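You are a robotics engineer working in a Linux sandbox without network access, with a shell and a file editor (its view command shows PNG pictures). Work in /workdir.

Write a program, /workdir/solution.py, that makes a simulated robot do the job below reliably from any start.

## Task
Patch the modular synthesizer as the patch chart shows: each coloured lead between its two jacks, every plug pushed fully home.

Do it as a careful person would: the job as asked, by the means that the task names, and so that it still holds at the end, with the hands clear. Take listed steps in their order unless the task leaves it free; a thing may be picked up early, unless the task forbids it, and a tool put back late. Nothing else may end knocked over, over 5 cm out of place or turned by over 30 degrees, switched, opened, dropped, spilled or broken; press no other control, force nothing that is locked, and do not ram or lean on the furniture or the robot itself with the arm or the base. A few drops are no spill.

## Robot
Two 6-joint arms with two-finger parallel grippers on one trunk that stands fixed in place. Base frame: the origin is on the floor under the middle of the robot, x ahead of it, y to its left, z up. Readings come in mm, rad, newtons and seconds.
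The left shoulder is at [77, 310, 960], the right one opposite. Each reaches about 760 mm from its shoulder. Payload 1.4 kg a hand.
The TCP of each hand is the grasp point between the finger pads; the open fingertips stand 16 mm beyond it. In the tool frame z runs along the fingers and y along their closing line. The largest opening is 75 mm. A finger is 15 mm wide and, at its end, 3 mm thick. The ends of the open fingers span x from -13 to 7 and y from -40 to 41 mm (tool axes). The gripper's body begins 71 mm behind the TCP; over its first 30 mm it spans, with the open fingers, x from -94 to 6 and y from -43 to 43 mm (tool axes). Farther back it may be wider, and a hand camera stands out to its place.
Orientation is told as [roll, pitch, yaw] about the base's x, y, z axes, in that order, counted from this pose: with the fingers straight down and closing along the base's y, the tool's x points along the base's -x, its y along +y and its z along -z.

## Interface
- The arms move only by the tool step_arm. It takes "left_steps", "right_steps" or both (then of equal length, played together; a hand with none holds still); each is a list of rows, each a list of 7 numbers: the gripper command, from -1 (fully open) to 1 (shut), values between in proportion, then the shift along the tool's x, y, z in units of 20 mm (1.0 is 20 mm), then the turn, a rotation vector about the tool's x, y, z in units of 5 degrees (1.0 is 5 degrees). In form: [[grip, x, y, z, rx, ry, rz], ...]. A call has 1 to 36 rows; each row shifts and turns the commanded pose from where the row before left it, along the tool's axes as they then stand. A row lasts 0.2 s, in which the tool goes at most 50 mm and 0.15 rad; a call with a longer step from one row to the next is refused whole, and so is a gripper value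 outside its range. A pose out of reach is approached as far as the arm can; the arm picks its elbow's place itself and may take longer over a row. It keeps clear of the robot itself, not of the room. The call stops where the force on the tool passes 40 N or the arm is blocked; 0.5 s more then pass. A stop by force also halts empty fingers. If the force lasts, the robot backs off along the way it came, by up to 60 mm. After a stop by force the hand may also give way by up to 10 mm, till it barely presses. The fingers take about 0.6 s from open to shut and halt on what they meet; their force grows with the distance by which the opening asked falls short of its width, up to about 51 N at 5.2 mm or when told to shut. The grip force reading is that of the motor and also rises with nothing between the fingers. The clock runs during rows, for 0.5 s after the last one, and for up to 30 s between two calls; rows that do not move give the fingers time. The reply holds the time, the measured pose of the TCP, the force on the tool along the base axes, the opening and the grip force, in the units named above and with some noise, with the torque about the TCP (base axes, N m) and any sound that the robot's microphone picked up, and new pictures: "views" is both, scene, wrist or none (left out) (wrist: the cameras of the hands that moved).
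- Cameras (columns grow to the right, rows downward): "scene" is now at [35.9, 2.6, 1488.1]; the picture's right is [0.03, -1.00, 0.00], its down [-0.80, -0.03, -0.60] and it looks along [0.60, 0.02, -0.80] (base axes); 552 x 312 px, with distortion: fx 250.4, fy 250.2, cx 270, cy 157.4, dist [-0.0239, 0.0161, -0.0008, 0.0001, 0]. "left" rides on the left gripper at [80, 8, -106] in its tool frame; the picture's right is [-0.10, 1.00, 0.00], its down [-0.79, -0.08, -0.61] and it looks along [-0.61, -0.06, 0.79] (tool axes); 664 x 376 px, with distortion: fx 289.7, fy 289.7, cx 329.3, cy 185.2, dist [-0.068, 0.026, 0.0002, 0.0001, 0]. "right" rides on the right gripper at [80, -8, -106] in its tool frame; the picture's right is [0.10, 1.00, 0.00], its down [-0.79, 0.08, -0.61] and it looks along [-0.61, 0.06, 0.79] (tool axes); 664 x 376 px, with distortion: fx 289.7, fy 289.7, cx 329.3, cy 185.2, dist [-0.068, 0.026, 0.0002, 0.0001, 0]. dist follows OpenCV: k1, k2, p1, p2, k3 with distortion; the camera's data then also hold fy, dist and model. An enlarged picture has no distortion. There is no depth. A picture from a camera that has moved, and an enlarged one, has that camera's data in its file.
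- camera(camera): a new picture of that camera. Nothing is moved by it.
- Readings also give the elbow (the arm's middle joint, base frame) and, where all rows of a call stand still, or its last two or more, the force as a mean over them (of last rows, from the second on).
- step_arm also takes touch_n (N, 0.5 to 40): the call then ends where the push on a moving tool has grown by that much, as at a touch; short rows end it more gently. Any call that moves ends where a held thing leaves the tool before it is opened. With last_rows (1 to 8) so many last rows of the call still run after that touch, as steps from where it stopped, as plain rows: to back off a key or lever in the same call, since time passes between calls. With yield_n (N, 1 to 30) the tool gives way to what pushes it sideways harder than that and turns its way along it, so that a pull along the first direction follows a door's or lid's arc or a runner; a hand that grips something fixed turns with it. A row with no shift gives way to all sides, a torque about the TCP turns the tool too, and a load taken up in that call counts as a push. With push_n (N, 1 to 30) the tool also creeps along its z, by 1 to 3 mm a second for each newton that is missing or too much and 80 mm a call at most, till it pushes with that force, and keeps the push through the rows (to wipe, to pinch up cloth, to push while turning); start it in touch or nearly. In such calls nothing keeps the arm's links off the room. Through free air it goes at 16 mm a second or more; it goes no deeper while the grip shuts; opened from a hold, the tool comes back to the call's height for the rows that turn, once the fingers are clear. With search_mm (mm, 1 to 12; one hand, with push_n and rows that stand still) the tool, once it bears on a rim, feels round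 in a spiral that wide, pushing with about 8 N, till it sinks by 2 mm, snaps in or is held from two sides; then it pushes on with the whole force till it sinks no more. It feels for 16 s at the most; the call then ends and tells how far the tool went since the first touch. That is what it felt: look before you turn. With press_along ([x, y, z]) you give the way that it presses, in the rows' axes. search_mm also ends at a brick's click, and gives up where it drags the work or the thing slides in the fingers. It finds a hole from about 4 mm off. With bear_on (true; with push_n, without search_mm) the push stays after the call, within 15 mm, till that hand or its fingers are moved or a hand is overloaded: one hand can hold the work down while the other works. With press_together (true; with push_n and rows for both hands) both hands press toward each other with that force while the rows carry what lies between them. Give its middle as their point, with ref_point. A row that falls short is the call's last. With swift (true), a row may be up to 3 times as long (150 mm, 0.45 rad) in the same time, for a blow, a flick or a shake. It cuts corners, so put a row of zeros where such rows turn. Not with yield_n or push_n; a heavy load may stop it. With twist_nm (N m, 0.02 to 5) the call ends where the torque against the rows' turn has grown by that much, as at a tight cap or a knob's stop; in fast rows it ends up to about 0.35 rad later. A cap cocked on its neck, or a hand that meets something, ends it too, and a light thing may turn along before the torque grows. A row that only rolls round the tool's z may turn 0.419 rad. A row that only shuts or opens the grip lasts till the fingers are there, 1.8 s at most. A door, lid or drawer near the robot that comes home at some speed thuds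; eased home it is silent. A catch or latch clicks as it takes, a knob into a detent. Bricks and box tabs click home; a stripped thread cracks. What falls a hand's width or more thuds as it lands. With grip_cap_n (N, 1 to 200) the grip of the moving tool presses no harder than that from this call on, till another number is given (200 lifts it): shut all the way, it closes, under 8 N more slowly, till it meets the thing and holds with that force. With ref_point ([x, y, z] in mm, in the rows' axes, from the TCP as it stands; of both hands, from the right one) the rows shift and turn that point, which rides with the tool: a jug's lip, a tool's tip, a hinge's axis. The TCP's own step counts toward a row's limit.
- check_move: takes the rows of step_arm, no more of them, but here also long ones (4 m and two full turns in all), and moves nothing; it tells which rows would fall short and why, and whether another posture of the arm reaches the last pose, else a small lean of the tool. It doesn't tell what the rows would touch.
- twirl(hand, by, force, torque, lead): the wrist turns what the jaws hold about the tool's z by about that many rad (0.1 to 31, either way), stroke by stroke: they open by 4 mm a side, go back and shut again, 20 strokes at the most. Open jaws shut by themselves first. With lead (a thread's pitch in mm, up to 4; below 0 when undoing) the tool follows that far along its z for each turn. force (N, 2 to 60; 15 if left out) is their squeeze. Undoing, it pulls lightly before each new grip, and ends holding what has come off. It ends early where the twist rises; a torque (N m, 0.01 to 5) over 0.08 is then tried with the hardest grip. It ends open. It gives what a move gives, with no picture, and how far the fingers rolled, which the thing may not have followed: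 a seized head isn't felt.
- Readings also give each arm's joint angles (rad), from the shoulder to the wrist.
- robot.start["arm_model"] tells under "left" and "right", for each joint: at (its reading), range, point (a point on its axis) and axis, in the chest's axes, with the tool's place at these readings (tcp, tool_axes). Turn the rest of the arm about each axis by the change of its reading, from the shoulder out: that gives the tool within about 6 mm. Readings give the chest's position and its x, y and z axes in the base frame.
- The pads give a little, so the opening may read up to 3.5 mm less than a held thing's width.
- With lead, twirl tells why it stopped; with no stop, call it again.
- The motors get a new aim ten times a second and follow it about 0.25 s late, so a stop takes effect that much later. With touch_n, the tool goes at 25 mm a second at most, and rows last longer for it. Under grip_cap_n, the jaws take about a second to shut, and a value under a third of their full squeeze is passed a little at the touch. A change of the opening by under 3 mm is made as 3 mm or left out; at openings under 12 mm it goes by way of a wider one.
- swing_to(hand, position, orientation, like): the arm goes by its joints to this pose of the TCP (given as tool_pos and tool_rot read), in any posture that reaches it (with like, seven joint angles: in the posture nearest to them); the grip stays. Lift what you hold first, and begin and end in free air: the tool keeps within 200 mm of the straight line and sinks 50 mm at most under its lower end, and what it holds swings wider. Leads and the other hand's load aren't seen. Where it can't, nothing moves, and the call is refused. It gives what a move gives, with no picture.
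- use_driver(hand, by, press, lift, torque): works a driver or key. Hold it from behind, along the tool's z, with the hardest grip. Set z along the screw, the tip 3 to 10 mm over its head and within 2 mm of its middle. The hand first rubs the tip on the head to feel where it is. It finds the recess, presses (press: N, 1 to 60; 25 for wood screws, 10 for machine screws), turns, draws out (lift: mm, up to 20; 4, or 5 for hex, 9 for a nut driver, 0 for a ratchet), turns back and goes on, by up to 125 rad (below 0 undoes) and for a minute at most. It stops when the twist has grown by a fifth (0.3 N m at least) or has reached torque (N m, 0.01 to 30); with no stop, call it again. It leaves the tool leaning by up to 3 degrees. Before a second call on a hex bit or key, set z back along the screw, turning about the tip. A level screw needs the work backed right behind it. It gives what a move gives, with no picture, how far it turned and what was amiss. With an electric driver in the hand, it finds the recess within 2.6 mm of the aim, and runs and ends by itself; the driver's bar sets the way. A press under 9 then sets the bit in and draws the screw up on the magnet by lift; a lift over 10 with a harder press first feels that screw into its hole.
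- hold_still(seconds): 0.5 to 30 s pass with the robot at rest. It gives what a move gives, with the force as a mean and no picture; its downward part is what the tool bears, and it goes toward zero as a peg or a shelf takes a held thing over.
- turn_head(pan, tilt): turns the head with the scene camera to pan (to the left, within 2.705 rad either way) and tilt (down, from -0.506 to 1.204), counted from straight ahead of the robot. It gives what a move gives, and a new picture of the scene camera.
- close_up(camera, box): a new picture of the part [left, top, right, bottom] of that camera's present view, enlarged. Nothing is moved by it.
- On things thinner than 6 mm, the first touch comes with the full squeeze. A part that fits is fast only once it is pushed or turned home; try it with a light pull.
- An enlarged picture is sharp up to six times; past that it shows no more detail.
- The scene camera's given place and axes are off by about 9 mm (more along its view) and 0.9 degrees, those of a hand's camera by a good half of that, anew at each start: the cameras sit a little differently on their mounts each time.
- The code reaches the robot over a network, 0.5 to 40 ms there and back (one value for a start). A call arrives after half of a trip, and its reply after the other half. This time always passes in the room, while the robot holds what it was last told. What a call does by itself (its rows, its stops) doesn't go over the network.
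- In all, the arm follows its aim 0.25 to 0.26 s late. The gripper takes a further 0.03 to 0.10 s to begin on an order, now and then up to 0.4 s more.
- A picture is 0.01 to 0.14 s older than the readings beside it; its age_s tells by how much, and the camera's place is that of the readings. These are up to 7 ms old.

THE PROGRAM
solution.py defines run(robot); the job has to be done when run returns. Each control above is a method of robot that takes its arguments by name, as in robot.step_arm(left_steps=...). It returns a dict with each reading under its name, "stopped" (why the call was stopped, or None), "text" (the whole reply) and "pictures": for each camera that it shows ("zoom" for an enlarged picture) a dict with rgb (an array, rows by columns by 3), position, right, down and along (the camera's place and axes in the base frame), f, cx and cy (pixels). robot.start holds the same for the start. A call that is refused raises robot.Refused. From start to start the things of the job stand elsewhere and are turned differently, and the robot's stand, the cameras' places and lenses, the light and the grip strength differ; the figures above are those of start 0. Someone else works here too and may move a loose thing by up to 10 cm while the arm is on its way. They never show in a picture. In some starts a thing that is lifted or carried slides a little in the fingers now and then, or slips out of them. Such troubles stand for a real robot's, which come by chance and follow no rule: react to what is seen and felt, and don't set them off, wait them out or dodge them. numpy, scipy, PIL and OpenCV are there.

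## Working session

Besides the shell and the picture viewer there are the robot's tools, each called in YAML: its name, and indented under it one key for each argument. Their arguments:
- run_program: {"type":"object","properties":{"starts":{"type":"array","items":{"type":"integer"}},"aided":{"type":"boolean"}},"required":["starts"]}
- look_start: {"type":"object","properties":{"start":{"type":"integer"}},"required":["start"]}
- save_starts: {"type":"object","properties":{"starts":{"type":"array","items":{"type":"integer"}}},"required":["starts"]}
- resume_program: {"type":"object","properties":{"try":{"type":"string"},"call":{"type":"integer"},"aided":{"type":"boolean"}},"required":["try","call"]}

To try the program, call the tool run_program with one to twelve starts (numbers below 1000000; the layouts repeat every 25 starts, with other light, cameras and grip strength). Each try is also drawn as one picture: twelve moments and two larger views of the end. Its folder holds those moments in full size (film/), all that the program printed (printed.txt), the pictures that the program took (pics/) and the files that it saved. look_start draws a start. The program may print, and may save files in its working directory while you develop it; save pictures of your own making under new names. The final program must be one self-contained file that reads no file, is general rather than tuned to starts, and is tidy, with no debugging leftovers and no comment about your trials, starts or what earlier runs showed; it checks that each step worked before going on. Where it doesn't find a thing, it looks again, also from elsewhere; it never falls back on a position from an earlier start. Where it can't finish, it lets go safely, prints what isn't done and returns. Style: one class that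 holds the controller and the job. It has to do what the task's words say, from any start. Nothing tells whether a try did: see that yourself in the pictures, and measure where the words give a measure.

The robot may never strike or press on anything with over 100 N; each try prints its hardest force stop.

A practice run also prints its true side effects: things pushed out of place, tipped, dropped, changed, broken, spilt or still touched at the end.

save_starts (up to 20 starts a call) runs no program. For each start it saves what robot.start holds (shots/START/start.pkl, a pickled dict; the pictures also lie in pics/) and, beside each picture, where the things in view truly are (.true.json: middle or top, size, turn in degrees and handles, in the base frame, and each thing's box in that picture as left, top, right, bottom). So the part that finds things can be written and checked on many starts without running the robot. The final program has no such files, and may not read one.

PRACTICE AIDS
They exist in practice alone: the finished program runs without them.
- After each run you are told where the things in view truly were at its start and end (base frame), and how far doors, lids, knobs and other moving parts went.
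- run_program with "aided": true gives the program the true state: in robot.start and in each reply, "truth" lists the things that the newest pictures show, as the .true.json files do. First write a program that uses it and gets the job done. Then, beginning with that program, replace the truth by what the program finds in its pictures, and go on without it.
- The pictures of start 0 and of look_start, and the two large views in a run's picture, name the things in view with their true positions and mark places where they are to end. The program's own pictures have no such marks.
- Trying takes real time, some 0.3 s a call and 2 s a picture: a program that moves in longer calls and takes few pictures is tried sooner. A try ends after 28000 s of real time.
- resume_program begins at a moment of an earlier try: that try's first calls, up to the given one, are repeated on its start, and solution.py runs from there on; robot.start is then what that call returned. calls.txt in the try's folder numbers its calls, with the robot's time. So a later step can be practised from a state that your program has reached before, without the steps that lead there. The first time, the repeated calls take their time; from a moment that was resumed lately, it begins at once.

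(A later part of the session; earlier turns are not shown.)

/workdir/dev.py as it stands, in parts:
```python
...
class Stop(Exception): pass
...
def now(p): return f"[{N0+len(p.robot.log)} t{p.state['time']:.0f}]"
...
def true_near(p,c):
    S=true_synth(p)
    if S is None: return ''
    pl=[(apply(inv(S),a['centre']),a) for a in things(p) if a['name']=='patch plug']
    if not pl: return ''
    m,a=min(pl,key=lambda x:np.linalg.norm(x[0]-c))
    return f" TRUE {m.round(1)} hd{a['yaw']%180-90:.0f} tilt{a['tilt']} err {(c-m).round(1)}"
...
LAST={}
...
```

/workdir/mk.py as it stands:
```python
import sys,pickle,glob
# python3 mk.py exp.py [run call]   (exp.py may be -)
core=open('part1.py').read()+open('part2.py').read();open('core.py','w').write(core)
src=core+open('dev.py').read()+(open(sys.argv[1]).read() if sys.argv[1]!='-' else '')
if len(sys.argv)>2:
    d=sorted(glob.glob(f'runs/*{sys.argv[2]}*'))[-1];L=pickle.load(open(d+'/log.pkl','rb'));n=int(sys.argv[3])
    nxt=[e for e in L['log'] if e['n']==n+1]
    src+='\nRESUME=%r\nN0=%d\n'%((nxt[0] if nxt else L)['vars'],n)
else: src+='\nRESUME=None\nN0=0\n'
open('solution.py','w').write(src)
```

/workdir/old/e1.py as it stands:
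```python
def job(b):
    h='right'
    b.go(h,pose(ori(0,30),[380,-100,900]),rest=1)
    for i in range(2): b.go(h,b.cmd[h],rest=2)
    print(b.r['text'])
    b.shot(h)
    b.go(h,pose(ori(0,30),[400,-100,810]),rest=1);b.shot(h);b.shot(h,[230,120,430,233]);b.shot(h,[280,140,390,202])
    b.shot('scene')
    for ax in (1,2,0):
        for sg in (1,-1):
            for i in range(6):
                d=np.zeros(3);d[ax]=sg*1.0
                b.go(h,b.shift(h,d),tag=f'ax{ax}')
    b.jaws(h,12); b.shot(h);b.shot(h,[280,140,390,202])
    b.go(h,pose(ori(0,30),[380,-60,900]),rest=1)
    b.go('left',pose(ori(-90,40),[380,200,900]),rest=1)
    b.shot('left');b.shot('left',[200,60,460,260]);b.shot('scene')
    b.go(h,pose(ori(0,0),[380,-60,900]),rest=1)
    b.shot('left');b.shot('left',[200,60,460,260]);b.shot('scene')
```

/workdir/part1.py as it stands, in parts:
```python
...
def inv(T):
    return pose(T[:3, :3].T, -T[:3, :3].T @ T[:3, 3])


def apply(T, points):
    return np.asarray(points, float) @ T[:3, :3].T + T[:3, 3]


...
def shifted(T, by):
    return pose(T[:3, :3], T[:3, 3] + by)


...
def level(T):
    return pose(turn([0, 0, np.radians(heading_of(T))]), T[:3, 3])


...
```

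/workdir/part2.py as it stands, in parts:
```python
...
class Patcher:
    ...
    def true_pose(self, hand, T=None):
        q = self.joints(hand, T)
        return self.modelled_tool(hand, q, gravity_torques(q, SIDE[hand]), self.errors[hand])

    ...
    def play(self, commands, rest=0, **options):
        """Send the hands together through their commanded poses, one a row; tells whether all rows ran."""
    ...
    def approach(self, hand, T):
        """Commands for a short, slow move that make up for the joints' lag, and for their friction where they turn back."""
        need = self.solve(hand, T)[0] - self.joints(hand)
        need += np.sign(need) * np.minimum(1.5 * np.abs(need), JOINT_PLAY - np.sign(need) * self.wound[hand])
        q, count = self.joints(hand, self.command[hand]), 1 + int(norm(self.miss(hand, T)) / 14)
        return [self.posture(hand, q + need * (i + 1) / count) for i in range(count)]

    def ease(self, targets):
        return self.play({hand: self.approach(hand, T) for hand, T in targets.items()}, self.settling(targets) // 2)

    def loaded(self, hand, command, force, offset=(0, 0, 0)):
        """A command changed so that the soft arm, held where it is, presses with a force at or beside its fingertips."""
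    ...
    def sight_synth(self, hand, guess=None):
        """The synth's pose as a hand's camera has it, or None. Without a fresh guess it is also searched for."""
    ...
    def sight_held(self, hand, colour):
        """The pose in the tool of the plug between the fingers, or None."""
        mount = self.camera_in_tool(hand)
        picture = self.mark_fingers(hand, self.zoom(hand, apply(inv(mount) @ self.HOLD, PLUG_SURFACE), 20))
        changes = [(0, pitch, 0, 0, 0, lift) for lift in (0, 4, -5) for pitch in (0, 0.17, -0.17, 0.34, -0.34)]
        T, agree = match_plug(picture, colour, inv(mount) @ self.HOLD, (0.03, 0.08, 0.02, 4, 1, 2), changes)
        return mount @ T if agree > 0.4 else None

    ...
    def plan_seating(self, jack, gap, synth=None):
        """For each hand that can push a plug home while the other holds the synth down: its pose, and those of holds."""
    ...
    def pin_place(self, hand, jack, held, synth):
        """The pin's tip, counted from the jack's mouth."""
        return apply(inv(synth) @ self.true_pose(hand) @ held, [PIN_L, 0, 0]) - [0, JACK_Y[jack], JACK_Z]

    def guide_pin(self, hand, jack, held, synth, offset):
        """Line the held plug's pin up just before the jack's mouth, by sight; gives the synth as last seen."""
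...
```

```bash
cd /workdir; cp part1.py old/part1_028.py; cp part2.py old/part2_028.py; cat e1.py; cat > e4.py <<'E'
def start_plug(p,colour,hand,jack):
    LAST['in']='x'
    synth=p.sight_synth(hand)
    plans=p.plan_seating(jack,6,level(synth))
    held=p.sight_held(hand,colour)
    def show(tag):
        nonlocal synth
        s=Patcher.sight0(p,hand,synth)
        synth=synth if s is None else s
        P=p.true_pose(hand)@held
        print(now(p),tag,'pin',p.pin_place(hand,jack,held,synth).round(1),true_near(p,apply(inv(synth)@P,[-11.5,0,0])))
        return p.pin_place(hand,jack,held,synth)
    for off,dirn,ax in (((5,0),(0,-1,0),3),((0,4),(0,0,-1),3),((0,-4),(0,0,1),3),((1.2,4),(0,0,-1),5),((-1.8,-4),(0,0,1),2)):
        synth=p.guide_pin(hand,jack,held,synth,np.array(off,float))
        R=level(synth)[:3,:3];way=R[:,0]
        pin=show(f'== guided {off} ax {ax}')
        touch=p.approach(hand,shifted(p.true_pose(hand),max(1-pin[0],0)*way))
        p.play({hand:touch});show('touch')
        base=shifted(touch[-1],3*way)
        p.play({hand:[base]});show('touch+3')
        p.play({hand:[p.loaded(hand,base,ax*way)]});show('axial')
        cm=[p.loaded(hand,base,ax*way+f*R@dirn) for f in (1,2,3,4,5,6)]
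        for f,c in enumerate(cm):
            p.play({hand:[c]});pin=show(f'lateral {f+1}')
            if norm(pin[1:])>7: break
        p.play({hand:[base]});pin=show('released')
        if pin[0]>1:
            p.play({hand:[p.loaded(hand,base,-f*way) for f in (2,4,6)]+[shifted(base,-15*way)]},1);pin=show('pulled')
            if pin[0]>1: break
        else: p.ease({hand:shifted(p.true_pose(hand),-9*way)})
    raise Stop()
Patcher.start_plug=start_plug
E
python3 - <<'E'
s=open('dev.py').read()
if 'sight0' not in s:
    s=s.replace("LAST={}\n","LAST={}\nPatcher.sight0=Patcher.sight_synth\n");open('dev.py','w').write(s)
E
python3 mk.py e4.py
```

```text
def STOP(p): return p.state['time']>700
```

run_program:
  starts: [7,9,11,14]
  aided: true

```text
start 7: the program ran to its end; ended at 121 s after 196 calls; force stops 0; side effects: patch green b is still touched; picture: runs/029_start7/film.png
truly, at the start (base frame, mm): red patch lead middle [625.0, -75.0, 752.0]; patch plug middle [710.0, -53.0, 755.0], turned -90.0 degrees; patch plug middle [710.0, -97.0, 755.0], turned -90.0 degrees; yellow patch lead middle [625.0, 15.0, 752.0]; patch plug middle [710.0, 37.0, 755.0], turned -90.0 degrees; patch plug middle [710.0, -7.0, 755.0], turned -90.0 degrees; green patch lead middle [625.0, -255.0, 752.0]; patch plug middle [710.0, -233.0, 755.0], turned -90.0 degrees; patch plug middle [710.0, -277.0, 755.0], turned -90.0 degrees; blue patch lead middle [625.0, -165.0, 752.0]; patch plug middle [710.0, -143.0, 755.0], turned -90.0 degrees; patch plug middle [710.0, -187.0, 755.0], turned -90.0 degrees; modular synthesizer middle [492.0, -120.0, 791.0], turned -90.0 degrees; synthesizer work board middle [535.0, -120.0, 744.0], turned -90.0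 degrees
truly, at the end (base frame, mm): red patch lead middle [625.0, -75.0, 752.0]; patch plug middle [710.0, -53.0, 755.0], turned -90.0 degrees; patch plug middle [711.0, -97.0, 755.0], turned -90.0 degrees; yellow patch lead middle [625.0, 15.0, 752.0]; patch plug middle [711.0, 37.0, 755.0], turned -90.0 degrees; patch plug middle [711.0, -7.0, 755.0], turned -90.0 degrees; green patch lead middle [327.0, -260.0, 762.0]; patch plug middle [396.0, -347.0, 748.0], turned 53.0 degrees; patch plug middle [411.0, -207.0, 777.0], turned 90.0 degrees; blue patch lead middle [625.0, -165.0, 752.0]; patch plug middle [710.0, -143.0, 755.0], turned -90.0 degrees; patch plug middle [710.0, -187.0, 755.0], turned -90.0 degrees; modular synthesizer middle [493.0, -120.0, 791.0], turned -90.0 degrees; synthesizer work board middle [535.0, -120.0, 744.0], turned -90.0 degrees
teral 2 pin [ 4.4  0.6 -0.2]  TRUE [-23. -83.  30.] hd0 tilt89 err [1.9 1.  0. ]
[154 t102] lateral 3 pin [ 4.7  0.6 -0.3]  TRUE [-23. -83.  30.] hd0 tilt90 err [ 2.2  1.  -0.1]
[156 t102] lateral 4 pin [ 4.8  0.6 -0.3]  TRUE [-23. -83.  30.] hd0 tilt90 err [ 2.3  1.  -0.1]
[158 t103] lateral 5 pin [ 4.8  0.6 -0.3]  TRUE [-23. -83.  30.] hd0 tilt90 err [ 2.3  1.  -0.1]
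[160 t104] lateral 6 pin [ 4.9  0.6 -0.3]  TRUE [-23. -83.  30.] hd0 tilt90 err [ 2.4  1.  -0.2]
[162 t105] released pin [ 4.9  0.6 -0.3]  TRUE [-23. -83.  30.] hd0 tilt90 err [ 2.4  1.  -0.1]
[164 t107] pulled pin [-11.7  -2.9  -0.6]  TRUE [-39. -86.  30.] hd0 tilt89 err [ 1.8  0.7 -0.1]
[165 t107]   synth by right [-1.  -0.1 -0.3] [0.  0.  0.2] 
[166 t108]    ease r tip[-37.8 -85.1  23. ] lag[-0.  -0.2  2.6] w11.0 miss[ 0.1 -0.1  0.9]
[167 t108]   synth by right [-0.2 -0.3 -0.6] [ 0.1 -0.3  0.2] 
[168 t109]    ease r tip[-34.7 -86.3  22.3] lag[-2.9 -0.2 -0.1] w11.0 miss[1.1 0.9 1.2]
[169 t109]   synth by right [ 0.5 -2.1 -0.4] [ 0.  -0.2 -0.1] 
[170 t109]    ease r tip[-32.  -87.7  23.8] lag[-2.1 -1.1 -0.9] w11.0 miss[-1.1  0.8  0.1]
[171 t109]   synth by right [ 0.2 -1.6 -0.4] [ 0.1 -0.1  0. ] 
[172 t110]    ease r tip[-32.2 -86.2  24.1] lag[-1.8 -2.3 -0.2] w11.0 miss[ 0.3 -0.4 -0.3]
[173 t110]   synth by right [-0.4 -0.2 -0.4] [ 0.  -0.1  0.1] 
[174 t110] == guided (-1.8, -4) ax 2 pin [-2.  -2.9 -3.8]  TRUE [-29. -86.  26.] hd0 tilt90 err [1.5 0.7 0.3]
[176 t111] touch pin [ 1.1 -1.9 -3.2]  TRUE [-26. -85.  27.] hd0 tilt90 err [ 1.6  0.6 -0.1]
[178 t112] touch+3 pin [ 1.1 -1.8 -4.5]  TRUE [-26. -85.  26.] hd0 tilt89 err [ 1.6  0.7 -0.2]
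[180 t113] axial pin [ 1.1 -1.9 -4.4]  TRUE [-26. -85.  26.] hd0 tilt89 err [ 1.6  0.6 -0.1]
[182 t114] lateral 1 pin [ 1.1 -1.9 -4.4]  TRUE [-26. -85.  26.] hd0 tilt89 err [1.6 0.6 0. ]
[184 t115] lateral 2 pin [ 1.1 -1.9 -4.4]  TRUE [-26. -85.  26.] hd0 tilt89 err [1.6 0.6 0. ]
[186 t115] lateral 3 pin [ 1.1 -1.9 -4.3]  TRUE [-26. -85.  26.] hd0 tilt89 err [1.6 0.6 0.2]
[188 t116] lateral 4 pin [ 1.1 -1.9 -4.3]  TRUE [-26. -85.  26.] hd0 tilt89 err [1.6 0.6 0.2]
[190 t117] lateral 5 pin [ 1.1 -1.8 -4.2]  TRUE [-26. -85.  27.] hd0 tilt89 err [ 1.6  0.6 -0.7]
[192 t118] lateral 6 pin [ 1.2 -1.8 -3.9]  TRUE [-26. -85.  27.] hd0 tilt89 err [ 1.7  0.7 -0.5]
[194 t119] released pin [ 1.1 -1.8 -4. ]  TRUE [-26. -85.  27.] hd0 tilt89 err [ 1.6  0.6 -0.5]
[196 t120] pulled pin [-12.7  -4.1  -6.5]  TRUE [-40. -87.  24.] hd0 tilt89 err [1.8 0.5 0.1]
stopped early

start 9: the program ran to its end; ended at 121 s after 195 calls; force stops 0; side effects: patch green b is still touched; picture: runs/029_start9/film.png
truly, at the start (base frame, mm): red patch lead middle [625.0, 25.0, 752.0]; patch plug middle [710.0, 47.0, 755.0], turned -90.0 degrees; patch plug middle [710.0, 3.0, 755.0], turned -90.0 degrees; yellow patch lead middle [625.0, 115.0, 752.0]; patch plug middle [710.0, 137.0, 755.0], turned -90.0 degrees; patch plug middle [710.0, 93.0, 755.0], turned -90.0 degrees; green patch lead middle [625.0, -155.0, 752.0]; patch plug middle [710.0, -133.0, 755.0], turned -90.0 degrees; patch plug middle [710.0, -177.0, 755.0], turned -90.0 degrees; blue patch lead middle [625.0, -65.0, 752.0]; patch plug middle [710.0, -43.0, 755.0], turned -90.0 degrees; patch plug middle [710.0, -87.0, 755.0], turned -90.0 degrees; modular synthesizer middle [492.0, -20.0, 791.0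], turned -90.0 degrees; synthesizer work board middle [535.0, -20.0, 744.0], turned -90.0 degrees
truly, at the end (base frame, mm): red patch lead middle [625.0, 25.0, 752.0]; patch plug middle [710.0, 47.0, 755.0], turned -90.0 degrees; patch plug middle [710.0, 3.0, 755.0], turned -90.0 degrees; yellow patch lead middle [625.0, 115.0, 752.0]; patch plug middle [710.0, 137.0, 755.0], turned -90.0 degrees; patch plug middle [711.0, 93.0, 755.0], turned -90.0 degrees; green patch lead middle [332.0, -154.0, 763.0]; patch plug middle [390.0, -250.0, 748.0], turned 45.0 degrees; patch plug middle [422.0, -107.0, 782.0], turned 90.0 degrees; blue patch lead middle [625.0, -65.0, 752.0]; patch plug middle [710.0, -43.0, 755.0], turned -90.0 degrees; patch plug middle [710.0, -87.0, 755.0], turned -90.0 degrees; modular synthesizer middle [493.0, -20.0, 791.0], turned -90.0 degrees; synthesizer work board middle [535.0, -20.0, 744.0], turned -90.0 degrees
3]
[152 t102] lateral 2 pin [0.9 2.7 1.9]  TRUE [-26. -81.  32.] hd0 tilt90 err [1.4 1.1 0.3]
[154 t103] lateral 3 pin [ 4.9  0.7 -0.3]  TRUE [-22. -82.  30.] hd-1 tilt90 err [ 1.4  0.3 -0.1]
[156 t104] lateral 4 pin [ 5.   0.7 -0.3]  TRUE [-22. -82.  30.] hd0 tilt90 err [ 1.5  0.3 -0.2]
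[158 t105] lateral 5 pin [ 5.   0.7 -0.4]  TRUE [-22. -82.  30.] hd0 tilt90 err [ 1.5  0.2 -0.2]
[160 t106] lateral 6 pin [ 5.   0.7 -0.4]  TRUE [-22. -82.  30.] hd0 tilt90 err [ 1.5  0.2 -0.2]
[162 t106] released pin [ 5.   0.7 -0.3]  TRUE [-22. -82.  30.] hd0 tilt90 err [ 1.5  0.3 -0. ]
[164 t108] pulled pin [-11.   -0.8   0.6]  TRUE [-38. -84.  31.] hd-1 tilt89 err [1.5 0.8 0.1]
[165 t108]   synth by right [-0.6  0.9 -0.2] [0.  0.2 0.2] 
[166 t109]    ease r tip[-33.2 -84.5  23.4] lag[0.8 1.  3. ] w10.8 miss[-2.   0.7 -0.2]
[167 t109]   synth by right [ 0.8 -0.8 -0.6] [ 0.3 -0.2  0.1] 
[168 t110]    ease r tip[-29.8 -85.8  20.8] lag[-1.2 -0.9 -0.2] w10.8 miss[-0.8  0.1  1.4]
[169 t110]   synth by right [ 0.7 -1.1 -0.9] [ 0.1 -0.1 -0. ] 
[170 t111]    ease r tip[-31.4 -86.5  20.8] lag[-1.9 -1.2 -3.4] w10.8 miss[1.4 0.8 1.5]
[171 t111]   synth by right [ 0.6 -0.8 -0.3] [ 0.2 -0.1 -0. ] 
[172 t112]    ease r tip[-30.6 -85.4  24.2] lag[-1.5 -2.2 -4.1] w10.8 miss[-0.3 -0.1 -1.1]
[173 t112]   synth by right [ 0.3 -0.2 -0. ] [0.2 0.  0.1] 
[174 t112] == guided (-1.8, -4) ax 2 pin [-3.  -2.2 -3. ]  TRUE [-30. -85.  27.] hd0 tilt91 err [1.5 0.3 0. ]
[176 t113] touch pin [-0.5 -2.3 -1.6]  TRUE [-27. -85.  28.] hd0 tilt91 err [1.  0.2 0.3]
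[178 t114] touch+3 pin [ 0.8 -2.8 -3.8]  TRUE [-26. -86.  26.] hd0 tilt90 err [1.3 0.6 0.3]
[180 t114] axial pin [ 0.8 -2.6 -4.2]  TRUE [-26. -86.  26.] hd0 tilt90 err [1.3 0.8 0. ]
[182 t115] lateral 1 pin [ 0.8 -2.5 -4.1]  TRUE [-26. -86.  26.] hd0 tilt90 err [1.3 0.9 0.3]
[184 t116] lateral 2 pin [ 0.9 -2.5 -3.8]  TRUE [-26. -86.  27.] hd0 tilt90 err [ 1.4  0.9 -0.5]
[186 t117] lateral 3 pin [ 0.8 -2.5 -3.8]  TRUE [-26. -86.  27.] hd0 tilt90 err [ 1.3  0.9 -0.4]
[188 t118] lateral 4 pin [ 0.8 -2.4 -3.5]  TRUE [-26. -86.  27.] hd0 tilt90 err [ 1.3  1.  -0.1]
[190 t119] lateral 5 pin [ 0.8 -2.3 -3.4]  TRUE [-26. -86.  27.] hd0 tilt90 err [1.3 1.  0. ]
[192 t119] lateral 6 pin [ 0.9 -2.  -2.5]  TRUE [-26. -85.  28.] hd0 tilt90 err [ 1.4  0.3 -0.1]
[194 t120] released pin [ 0.8 -2.2 -2.5]  TRUE [-26. -85.  28.] hd0 tilt90 err [ 1.3  0.1 -0.1]
[195 t121]    ease r tip[-30.1 -85.3  26.9] lag[-1.9 -3.8 -3.5] w10.8 miss[-4.9 -1.  -2.3]
stopped early

start 11: the program ran to its end; ended at 112 s after 183 calls; force stops 0; side effects: patch green b is still touched; picture: runs/029_start11/film.png
truly, at the start (base frame, mm): red patch lead middle [625.0, 25.0, 752.0]; patch plug middle [710.0, 47.0, 755.0], turned -90.0 degrees; patch plug middle [710.0, 3.0, 755.0], turned -90.0 degrees; yellow patch lead middle [625.0, 115.0, 752.0]; patch plug middle [710.0, 137.0, 755.0], turned -90.0 degrees; patch plug middle [710.0, 93.0, 755.0], turned -90.0 degrees; green patch lead middle [625.0, -155.0, 752.0]; patch plug middle [710.0, -133.0, 755.0], turned -90.0 degrees; patch plug middle [710.0, -177.0, 755.0], turned -90.0 degrees; blue patch lead middle [625.0, -65.0, 752.0]; patch plug middle [710.0, -43.0, 755.0], turned -90.0 degrees; patch plug middle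 [710.0, -87.0, 755.0], turned -90.0 degrees; modular synthesizer middle [492.0, -20.0, 791.0], turned -90.0 degrees; synthesizer work board middle [535.0, -20.0, 744.0], turned -90.0 degrees
truly, at the end (base frame, mm): red patch lead middle [625.0, 25.0, 752.0]; patch plug middle [711.0, 47.0, 755.0], turned -90.0 degrees; patch plug middle [710.0, 3.0, 755.0], turned -90.0 degrees; yellow patch lead middle [625.0, 115.0, 752.0]; patch plug middle [711.0, 137.0, 755.0], turned -90.0 degrees; patch plug middle [710.0, 93.0, 755.0], turned -90.0 degrees; green patch lead middle [331.0, -152.0, 762.0]; patch plug middle [386.0, -250.0, 748.0], turned 43.0 degrees; patch plug middle [422.0, -103.0, 781.0], turned 90.0 degrees; blue patch lead middle [625.0, -65.0, 752.0]; patch plug middle [710.0, -43.0, 755.0], turned -90.0 degrees; patch plug middle [711.0, -87.0, 755.0], turned -90.0 degrees; modular synthesizer middle [493.0, -20.0, 791.0], turned -90.0 degrees; synthesizer work board middle [535.0, -20.0, 744.0], turned -90.0 degrees
in [0.5 2.4 2.2]  TRUE [-26. -80.  32.] hd0 tilt90 err [ 1.  -0.2  0.3]
[140 t93] lateral 1 pin [0.6 2.3 2.2]  TRUE [-26. -80.  32.] hd0 tilt90 err [ 1.1 -0.2  0.3]
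[142 t94] lateral 2 pin [0.5 2.3 1.8]  TRUE [-26. -80.  32.] hd0 tilt90 err [ 1.  -0.3 -0. ]
[144 t94] lateral 3 pin [ 3.5 -0.1 -0. ]  TRUE [-23. -83.  30.] hd0 tilt90 err [1.  0.5 0. ]
[146 t95] lateral 4 pin [ 4.  -0.1 -0.1]  TRUE [-23. -83.  30.] hd0 tilt90 err [ 1.5  0.6 -0.1]
[148 t96] lateral 5 pin [ 4.3 -0.  -0.2]  TRUE [-22. -83.  30.] hd0 tilt91 err [ 0.8  0.6 -0.3]
[150 t97] lateral 6 pin [ 4.3 -0.1 -0.2]  TRUE [-22. -83.  30.] hd0 tilt91 err [ 0.8  0.5 -0.3]
[152 t98] released pin [ 3.5 -0.1 -0.2]  TRUE [-23. -83.  30.] hd0 tilt90 err [ 1.   0.6 -0.1]
[154 t100] pulled pin [-10.5  -0.3   1.4]  TRUE [-37. -83.  31.] hd0 tilt90 err [1.  0.3 0.5]
[155 t100]   synth by right [-0.3 -0.4  0.1] [-0.   0.1 -0.1] 
[156 t100]    ease r tip[-35.5 -86.   22.4] lag[-0.   0.6  4.2] w11.1 miss[0.7 0.3 0.9]
[157 t100]   synth by right [-0.  -1.4 -0.4] [-0.1  0.  -0.2] 
[158 t101]    ease r tip[-31.5 -88.6  21.3] lag[-1.7 -2.3  0.5] w11.1 miss[0.2 2.  1.9]
[159 t101]   synth by right [-0.3 -1.6 -0.4] [-0.1  0.1 -0.1] 
[160 t102]    ease r tip[-30.5 -85.1  23.9] lag[-0.2 -2.8  0. ] w11.1 miss[-0.9 -1.7 -0.6]
[161 t102]   synth by right [-0.9  0.9  0.2] [-0.   0.   0.1] 
[162 t102] == guided (-1.8, -4) ax 2 pin [-2.5 -2.1 -3.7]  TRUE [-29. -85.  26.] hd0 tilt90 err [1.  0.5 0.5]
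[164 t103] touch pin [-0.9 -0.5 -3.2]  TRUE [-27. -83.  27.] hd0 tilt90 err [ 0.6 -0.1 -0.1]
[166 t104] touch+3 pin [ 0.6 -1.4 -4.8]  TRUE [-26. -84.  25.] hd0 tilt90 err [1.1 0.1 0.5]
[168 t105] axial pin [ 0.6 -1.3 -5.2]  TRUE [-26. -84.  25.] hd0 tilt90 err [1.1 0.1 0.1]
[170 t106] lateral 1 pin [ 0.6 -1.3 -5.3]  TRUE [-26. -84.  25.] hd0 tilt90 err [1.1 0.1 0.1]
[172 t106] lateral 2 pin [ 0.6 -1.3 -5.1]  TRUE [-26. -84.  25.] hd0 tilt89 err [1.1 0.1 0.3]
[174 t107] lateral 3 pin [ 0.5 -1.4 -5.1]  TRUE [-26. -84.  25.] hd0 tilt89 err [1.  0.1 0.3]
[176 t108] lateral 4 pin [ 0.6 -1.3 -5.1]  TRUE [-26. -84.  25.] hd1 tilt89 err [1.1 0.1 0.4]
[178 t109] lateral 5 pin [ 0.6 -1.3 -4.9]  TRUE [-26. -84.  26.] hd1 tilt89 err [ 1.1  0.1 -0.4]
[180 t110] lateral 6 pin [ 0.6 -1.1 -4.5]  TRUE [-26. -84.  26.] hd1 tilt89 err [ 1.1  0.3 -0. ]
[182 t111] released pin [ 0.3 -1.2 -5.4]  TRUE [-26. -84.  25.] hd0 tilt89 err [0.8 0.2 0.1]
[183 t112]    ease r tip[-30.7 -83.4  25.7] lag[-2.9 -2.6 -3.7] w11.1 miss[-5.2 -1.9 -2.8]
stopped early

start 14: the program ran to its end; ended at 121 s after 199 calls; force stops 0; side effects: patch green b is still touched; picture: runs/029_start14/film.png
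truly, at the start (base frame, mm): red patch lead middle [625.0, 25.0, 752.0]; patch plug middle [710.0, 47.0, 755.0], turned -90.0 degrees; patch plug middle [710.0, 3.0, 755.0], turned -90.0 degrees; yellow patch lead middle [625.0, 115.0, 752.0]; patch plug middle [710.0, 137.0, 755.0], turned -90.0 degrees; green patch lead middle [625.0, -155.0, 752.0]; patch plug middle [710.0, -133.0, 755.0], turned -90.0 degrees; patch plug middle [710.0, -177.0, 755.0], turned -90.0 degrees; blue patch lead middle [625.0, -65.0, 752.0]; patch plug middle [710.0, -43.0, 755.0], turned -90.0 degrees; patch plug middle [710.0, -87.0, 755.0], turned -90.0 degrees; modular synthesizer middle [492.0, -20.0, 791.0], turned -90.0 degrees; synthesizer work board middle [535.0, -20.0, 744.0], turned -90.0 degrees
truly, at the end (base frame, mm): red patch lead middle [625.0, 25.0, 752.0]; patch plug middle [710.0, 47.0, 755.0], turned -90.0 degrees; patch plug middle [710.0, 3.0, 755.0], turned -90.0 degrees; yellow patch lead middle [625.0, 115.0, 752.0]; patch plug middle [710.0, 137.0, 755.0], turned -90.0 degrees; patch plug middle [710.0, 93.0, 755.0], turned -90.0 degrees; green patch lead middle [332.0, -150.0, 763.0]; patch plug middle [382.0, -251.0, 748.0], turned 42.0 degrees; patch plug middle [425.0, -105.0, 782.0], turned 89.0 degrees; blue patch lead middle [625.0, -65.0, 752.0]; patch plug middle [710.0, -43.0, 755.0], turned -90.0 degrees; patch plug middle [710.0, -87.0, 755.0], turned -90.0 degrees; modular synthesizer middle [493.0, -20.0, 791.0], turned -90.0 degrees; synthesizer work board middle [535.0, -20.0, 744.0], turned -90.0 degrees
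 err [1.3 0.5 0.5]
[154 t101] touch+3 pin [ 0.5 -0.1  3.2]  TRUE [-26. -83.  33.] hd-1 tilt90 err [1.  0.4 0.2]
[156 t102] axial pin [ 0.5 -0.1  3.3]  TRUE [-26. -83.  33.] hd-1 tilt90 err [1.  0.3 0.5]
[158 t103] lateral 1 pin [ 0.5 -0.1  3.2]  TRUE [-26. -83.  33.] hd-1 tilt90 err [1.  0.4 0.5]
[160 t104] lateral 2 pin [ 0.5 -0.1  3.1]  TRUE [-26. -83.  33.] hd-1 tilt90 err [1.  0.4 0.3]
[162 t105] lateral 3 pin [3.9 0.9 0. ]  TRUE [-23. -82.  30.] hd-1 tilt90 err [1.4 0.4 0.2]
[164 t106] lateral 4 pin [ 5.   0.9 -0.1]  TRUE [-22. -82.  30.] hd-1 tilt90 err [ 1.5  0.4 -0.1]
[166 t107] lateral 5 pin [ 5.1  0.9 -0.1]  TRUE [-22. -82.  30.] hd-1 tilt91 err [ 1.6  0.4 -0.2]
[168 t107] lateral 6 pin [ 5.2  0.9 -0.1]  TRUE [-21. -82.  30.] hd-1 tilt91 err [ 0.7  0.4 -0.3]
[170 t108] released pin [5.1 0.9 0. ]  TRUE [-21. -82.  30.] hd-1 tilt91 err [ 0.6  0.5 -0.1]
[172 t110] pulled pin [-12.   -2.4   0.8]  TRUE [-39. -86.  31.] hd-1 tilt90 err [1.5 1.1 0.1]
[173 t110]   synth by right [-0.2 -0.  -0.5] [0.1 0.3 0. ] 
[174 t111]    ease r tip[-35.9 -85.5  21.1] lag[1.  0.9 1.9] w11.1 miss[0.6 0.2 1.9]
[175 t111]   synth by right [-0.2 -0.3 -0.6] [0.1 0.2 0.1] 
[176 t112]    ease r tip[-32.1 -86.5  22.2] lag[-1.2  1.2 -0.3] w11.1 miss[0.2 0.8 0.5]
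[177 t112]   synth by right [ 1.1 -1.8 -0.5] [ 0.   0.3 -0.1] 
[178 t112] == guided (-1.8, -4) ax 2 pin [-3.5 -1.6 -4. ]  TRUE [-30. -85.  26.] hd-1 tilt91 err [ 1.   1.  -0.1]
[180 t113] touch pin [ 0.5 -3.  -4.5]  TRUE [-26. -86.  25.] hd-1 tilt91 err [1.  0.7 0.3]
[182 t114] touch+3 pin [ 0.5 -2.8 -5.3]  TRUE [-26. -86.  25.] hd-1 tilt90 err [ 1.   0.7 -0.1]
[184 t114] axial pin [ 0.5 -2.8 -5.2]  TRUE [-26. -86.  25.] hd-1 tilt90 err [ 1.   0.7 -0.1]
[186 t115] lateral 1 pin [ 0.5 -2.9 -5.2]  TRUE [-26. -86.  25.] hd-1 tilt90 err [1.  0.7 0. ]
[188 t116] lateral 2 pin [ 0.5 -2.9 -5.1]  TRUE [-26. -86.  25.] hd-1 tilt90 err [1.  0.7 0.1]
[190 t117] lateral 3 pin [ 0.5 -2.9 -4.4]  TRUE [-26. -86.  26.] hd-1 tilt90 err [ 1.   0.7 -0.1]
[192 t118] lateral 4 pin [ 0.5 -2.9 -4.4]  TRUE [-26. -86.  26.] hd-1 tilt90 err [ 1.   0.7 -0. ]
[194 t119] lateral 5 pin [ 0.5 -2.8 -4.3]  TRUE [-26. -86.  26.] hd-1 tilt90 err [1.  0.7 0. ]
[196 t119] lateral 6 pin [ 0.5 -2.5 -2.6]  TRUE [-26. -86.  28.] hd-1 tilt90 err [ 1.   1.  -0.3]
[198 t120] released pin [ 0.5 -2.5 -3.4]  TRUE [-26. -86.  27.] hd-1 tilt90 err [ 1.   0.9 -0.1]
[199 t121]    ease r tip[-28.1 -84.7  26.5] lag[-0.1 -1.1 -3.2] w11.1 miss[-7.3 -2.9 -2.7]
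stopped early
```

```bash
cd /workdir; for s in 7 9 11 14; do echo "# $s"; grep -a "pin \[" runs/029_start$s/printed.txt | grep -v "synth by" | sed -E 's/^\[[0-9]+ t[0-9]+\] //; s/TRUE.*//; s/ +/ /g; s/lateral /L/; s/ pin //; s/\[ /[/' | tr '\n' ' ' | sed 's/== /\n/g' ; echo; done
```

```text
# 7

guided (5, 0) ax 3[-3.1 6.2 0.2]  touch[-0.8 4.9 -0.8]  touch+3[1.2 5. -1.4]  axial[1.2 5. -1.3]  L1[1.2 4.9 -1.3]  L2[4.1 0.5 -0.2]  L3[4.3 0.5 -0.2]  L4[4.4 0.5 -0.2]  L5[4.4 0.5 -0.2]  L6[4.5 0.4 -0.2]  released[4.4 0.6 -0.3]  pulled[-13.4 1.8 -4.4]  
guided (0, 4) ax 3[-2.8 -0.2 2.1]  touch[1.1 0.3 2.6]  touch+3[1.9 0.4 1.1]  axial[2.3 0.3 0.7]  L1[2.6 0.3 0.4]  L2[3.8 0.6 -0.2]  L3[3.8 0.6 -0.2]  L4[4. 0.6 -0.3]  L5[4. 0.6 -0.3]  L6[4.1 0.6 -0.3]  released[4. 0.6 -0.2]  pulled[-11.5 -2.9 0.4]  
guided (0, -4) ax 3[-2.2 -0.9 -3.6]  touch[0.7 -0.4 -3. ]  touch+3[1.1 -1.4 -4.8]  axial[1.2 -1.4 -4.8]  L1[1.2 -1.4 -4.7]  L2[1.2 -1.4 -4.7]  L3[1.2 -1.4 -4.7]  L4[1.2 -1.4 -4.7]  L5[1.2 -1.4 -4.6]  L6[1.2 -1.4 -4.1]  released[1. -1.6 -4.6]  pulled[-12.2 -4.5 -6.2]  
guided (1.2, 4) ax 5[-3.8 0.7 3. ]  touch[0.7 0. 3.8]  touch+3[1.4 0.2 1.8]  axial[2.1 0.1 0.8]  L1[2.6 0.3 0.3]  L2[4.4 0.6 -0.2]  L3[4.7 0.6 -0.3]  L4[4.8 0.6 -0.3]  L5[4.8 0.6 -0.3]  L6[4.9 0.6 -0.3]  released[4.9 0.6 -0.3]  pulled[-11.7 -2.9 -0.6]  
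guided (-1.8, -4) ax 2[-2. -2.9 -3.8]  touch[1.1 -1.9 -3.2]  touch+3[1.1 -1.8 -4.5]  axial[1.1 -1.9 -4.4]  L1[1.1 -1.9 -4.4]  L2[1.1 -1.9 -4.4]  L3[1.1 -1.9 -4.3]  L4[1.1 -1.9 -4.3]  L5[1.1 -1.8 -4.2]  L6[1.2 -1.8 -3.9]  released[1.1 -1.8 -4. ]  pulled[-12.7 -4.1 -6.5]  
# 9

guided (5, 0) ax 3[-1.3 4.6 0.5]  touch[1. 4.6 0.3]  touch+3[0.9 4.5 -0.3]  axial[0.9 4.5 -0.4]  L1[0.9 4.5 -0.5]  L2[3.2 0.7 -0.2]  L3[3.7 0.7 -0.3]  L4[3.9 0.6 -0.3]  L5[3.9 0.6 -0.3]  L6[3.9 0.5 -0.3]  released[3.9 0.7 -0.3]  pulled[-10.2 3.2 -1.7]  
guided (0, 4) ax 3[-2.9 -0. 4.3]  touch[0.8 1.4 5.4]  touch+3[0.9 0.7 3.6]  axial[0.9 0.6 3.7]  L1[0.9 0.6 3.5]  L2[0.9 0.2 2.5]  L3[1.8 0.1 0.7]  L4[3.6 0.7 -0.3]  L5[3.6 0.7 -0.3]  L6[3.7 0.7 -0.4]  released[2.9 0.7 -0.3]  pulled[-9.9 -1.6 1.2]  
guided (0, -4) ax 3[-3.4 0.1 -3.9]  touch[2.4 0.4 -0.8]  touch+3[3.2 0.7 -0.3]  axial[5.4 0.7 -0.3]  L1[5.5 0.7 -0.3]  L2[5.5 0.7 -0.3]  L3[5.5 0.7 -0.3]  L4[5.5 0.7 -0.3]  L5[5.5 0.7 -0.3]  L6[5.5 0.7 -0.2]  released[5.5 0.7 -0.3]  pulled[-9.5 -3.7 -4.6]  
guided (1.2, 4) ax 5[-5. 1.7 4.2]  touch[0.9 3.1 4.5]  touch+3[0.9 2.9 1.8]  axial[0.9 2.7 2. ]  L1[0.9 2.7 2. ]  L2[0.9 2.7 1.9]  L3[4.9 0.7 -0.3]  L4[5. 0.7 -0.3]  L5[5. 0.7 -0.4]  L6[5. 0.7 -0.4]  released[5. 0.7 -0.3]  pulled[-11. -0.8 0.6]  
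guided (-1.8, -4) ax 2[-3. -2.2 -3. ]  touch[-0.5 -2.3 -1.6]  touch+3[0.8 -2.8 -3.8]  axial[0.8 -2.6 -4.2]  L1[0.8 -2.5 -4.1]  L2[0.9 -2.5 -3.8]  L3[0.8 -2.5 -3.8]  L4[0.8 -2.4 -3.5]  L5[0.8 -2.3 -3.4]  L6[0.9 -2. -2.5]  released[0.8 -2.2 -2.5]  
# 11

guided (5, 0) ax 3[-4. 4.9 -0.4]  touch[0.6 5.4 -0.8]  touch+3[0.6 5.4 -2.6]  axial[0.5 5.4 -2.6]  L1[0.6 5.1 -3.3]  L2[0.6 4.4 -3.5]  L3[0.5 -3.2 -4.6]  L4[0.6 -10.4 -5.3]  released[0.1 -2.6 -5.4]  
guided (0, 4) ax 3[-5.1 0.6 3.9]  touch[0.5 0.2 2.8]  touch+3[1.2 -0.5 1.3]  axial[1.8 -0.3 0.6]  L1[3.2 -0.1 -0.1]  L2[3.2 -0.1 -0.1]  L3[3.3 -0.1 -0.1]  L4[3.4 -0.1 -0.2]  L5[3.5 -0.1 -0.2]  L6[3.5 -0.1 -0.2]  released[3.4 -0.1 -0.2]  pulled[-11.7 -4.7 -1.4]  
guided (0, -4) ax 3[-3.2 0.3 -4.2]  touch[0.5 -0. -5. ]  touch+3[0.6 -0.1 -5.5]  axial[0.6 -0.1 -5.5]  L1[0.5 -0.1 -4.7]  L2[0.5 -0.1 -4.7]  L3[0.5 -0.1 -4.6]  L4[0.5 -0.1 -4.6]  L5[0.5 -0.1 -4.4]  L6[0.5 -0. -4. ]  released[0.6 -0.2 -4.1]  
guided (1.2, 4) ax 5[-4.7 1.9 3.2]  touch[0.6 3.6 4.5]  touch+3[0.6 2.3 2. ]  axial[0.5 2.4 2.2]  L1[0.6 2.3 2.2]  L2[0.5 2.3 1.8]  L3[3.5 -0.1 -0. ]  L4[4. -0.1 -0.1]  L5[4.3 -0. -0.2]  L6[4.3 -0.1 -0.2]  released[3.5 -0.1 -0.2]  pulled[-10.5 -0.3 1.4]  
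guided (-1.8, -4) ax 2[-2.5 -2.1 -3.7]  touch[-0.9 -0.5 -3.2]  touch+3[0.6 -1.4 -4.8]  axial[0.6 -1.3 -5.2]  L1[0.6 -1.3 -5.3]  L2[0.6 -1.3 -5.1]  L3[0.5 -1.4 -5.1]  L4[0.6 -1.3 -5.1]  L5[0.6 -1.3 -4.9]  L6[0.6 -1.1 -4.5]  released[0.3 -1.2 -5.4]  
# 14

guided (5, 0) ax 3[-2.2 4.7 -0.3]  touch[0.1 4.8 -0.1]  touch+3[0.5 4.4 -1.7]  axial[0.5 4.4 -1.3]  L1[0.5 4.3 -1.4]  L2[4.4 0.9 -0.1]  L3[4.4 0.9 -0.2]  L4[4.5 0.8 -0.2]  L5[4.5 0.8 -0.2]  L6[4.6 0.8 -0.2]  released[4.6 0.9 -0.2]  pulled[-12.1 1.9 -4.5]  
guided (0, 4) ax 3[-2.6 0.2 5. ]  touch[0.5 2.1 6.8]  touch+3[0.5 1.2 4.2]  axial[0.5 1.2 4.3]  L1[0.5 1.2 4.3]  L2[0.5 1. 3.5]  L3[1.5 1.2 0.8]  L4[3.6 0.9 -0.2]  L5[3.6 0.9 -0.2]  L6[3.7 0.9 -0.2]  released[3.7 0.9 -0.2]  pulled[-10.5 -0.1 1.9]  
guided (0, -4) ax 3[-2.6 0.1 -4.2]  touch[0.4 0.2 -4.1]  touch+3[0.5 -0. -5.4]  axial[0.5 -0.1 -5.3]  L1[0.5 -0.1 -5.3]  L2[0.5 -0.1 -5.2]  L3[0.5 -0.1 -5.2]  L4[0.5 -0.1 -4.9]  L5[0.5 0.1 -4.2]  L6[3.6 1. 0.2]  released[3.8 0.9 -0. ]  pulled[-11.8 -3.3 -9.1]  
guided (1.2, 4) ax 5[-3.2 0.4 4.9]  touch[-0.2 1. 5.7]  touch+3[0.5 -0.1 3.2]  axial[0.5 -0.1 3.3]  L1[0.5 -0.1 3.2]  L2[0.5 -0.1 3.1]  L3[3.9 0.9 0. ]  L4[5. 0.9 -0.1]  L5[5.1 0.9 -0.1]  L6[5.2 0.9 -0.1]  released[5.1 0.9 0. ]  pulled[-12. -2.4 0.8]  
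guided (-1.8, -4) ax 2[-3.5 -1.6 -4. ]  touch[0.5 -3. -4.5]  touch+3[0.5 -2.8 -5.3]  axial[0.5 -2.8 -5.2]  L1[0.5 -2.9 -5.2]  L2[0.5 -2.9 -5.1]  L3[0.5 -2.9 -4.4]  L4[0.5 -2.9 -4.4]  L5[0.5 -2.8 -4.3]  L6[0.5 -2.5 -2.6]  released[0.5 -2.5 -3.4]  
```

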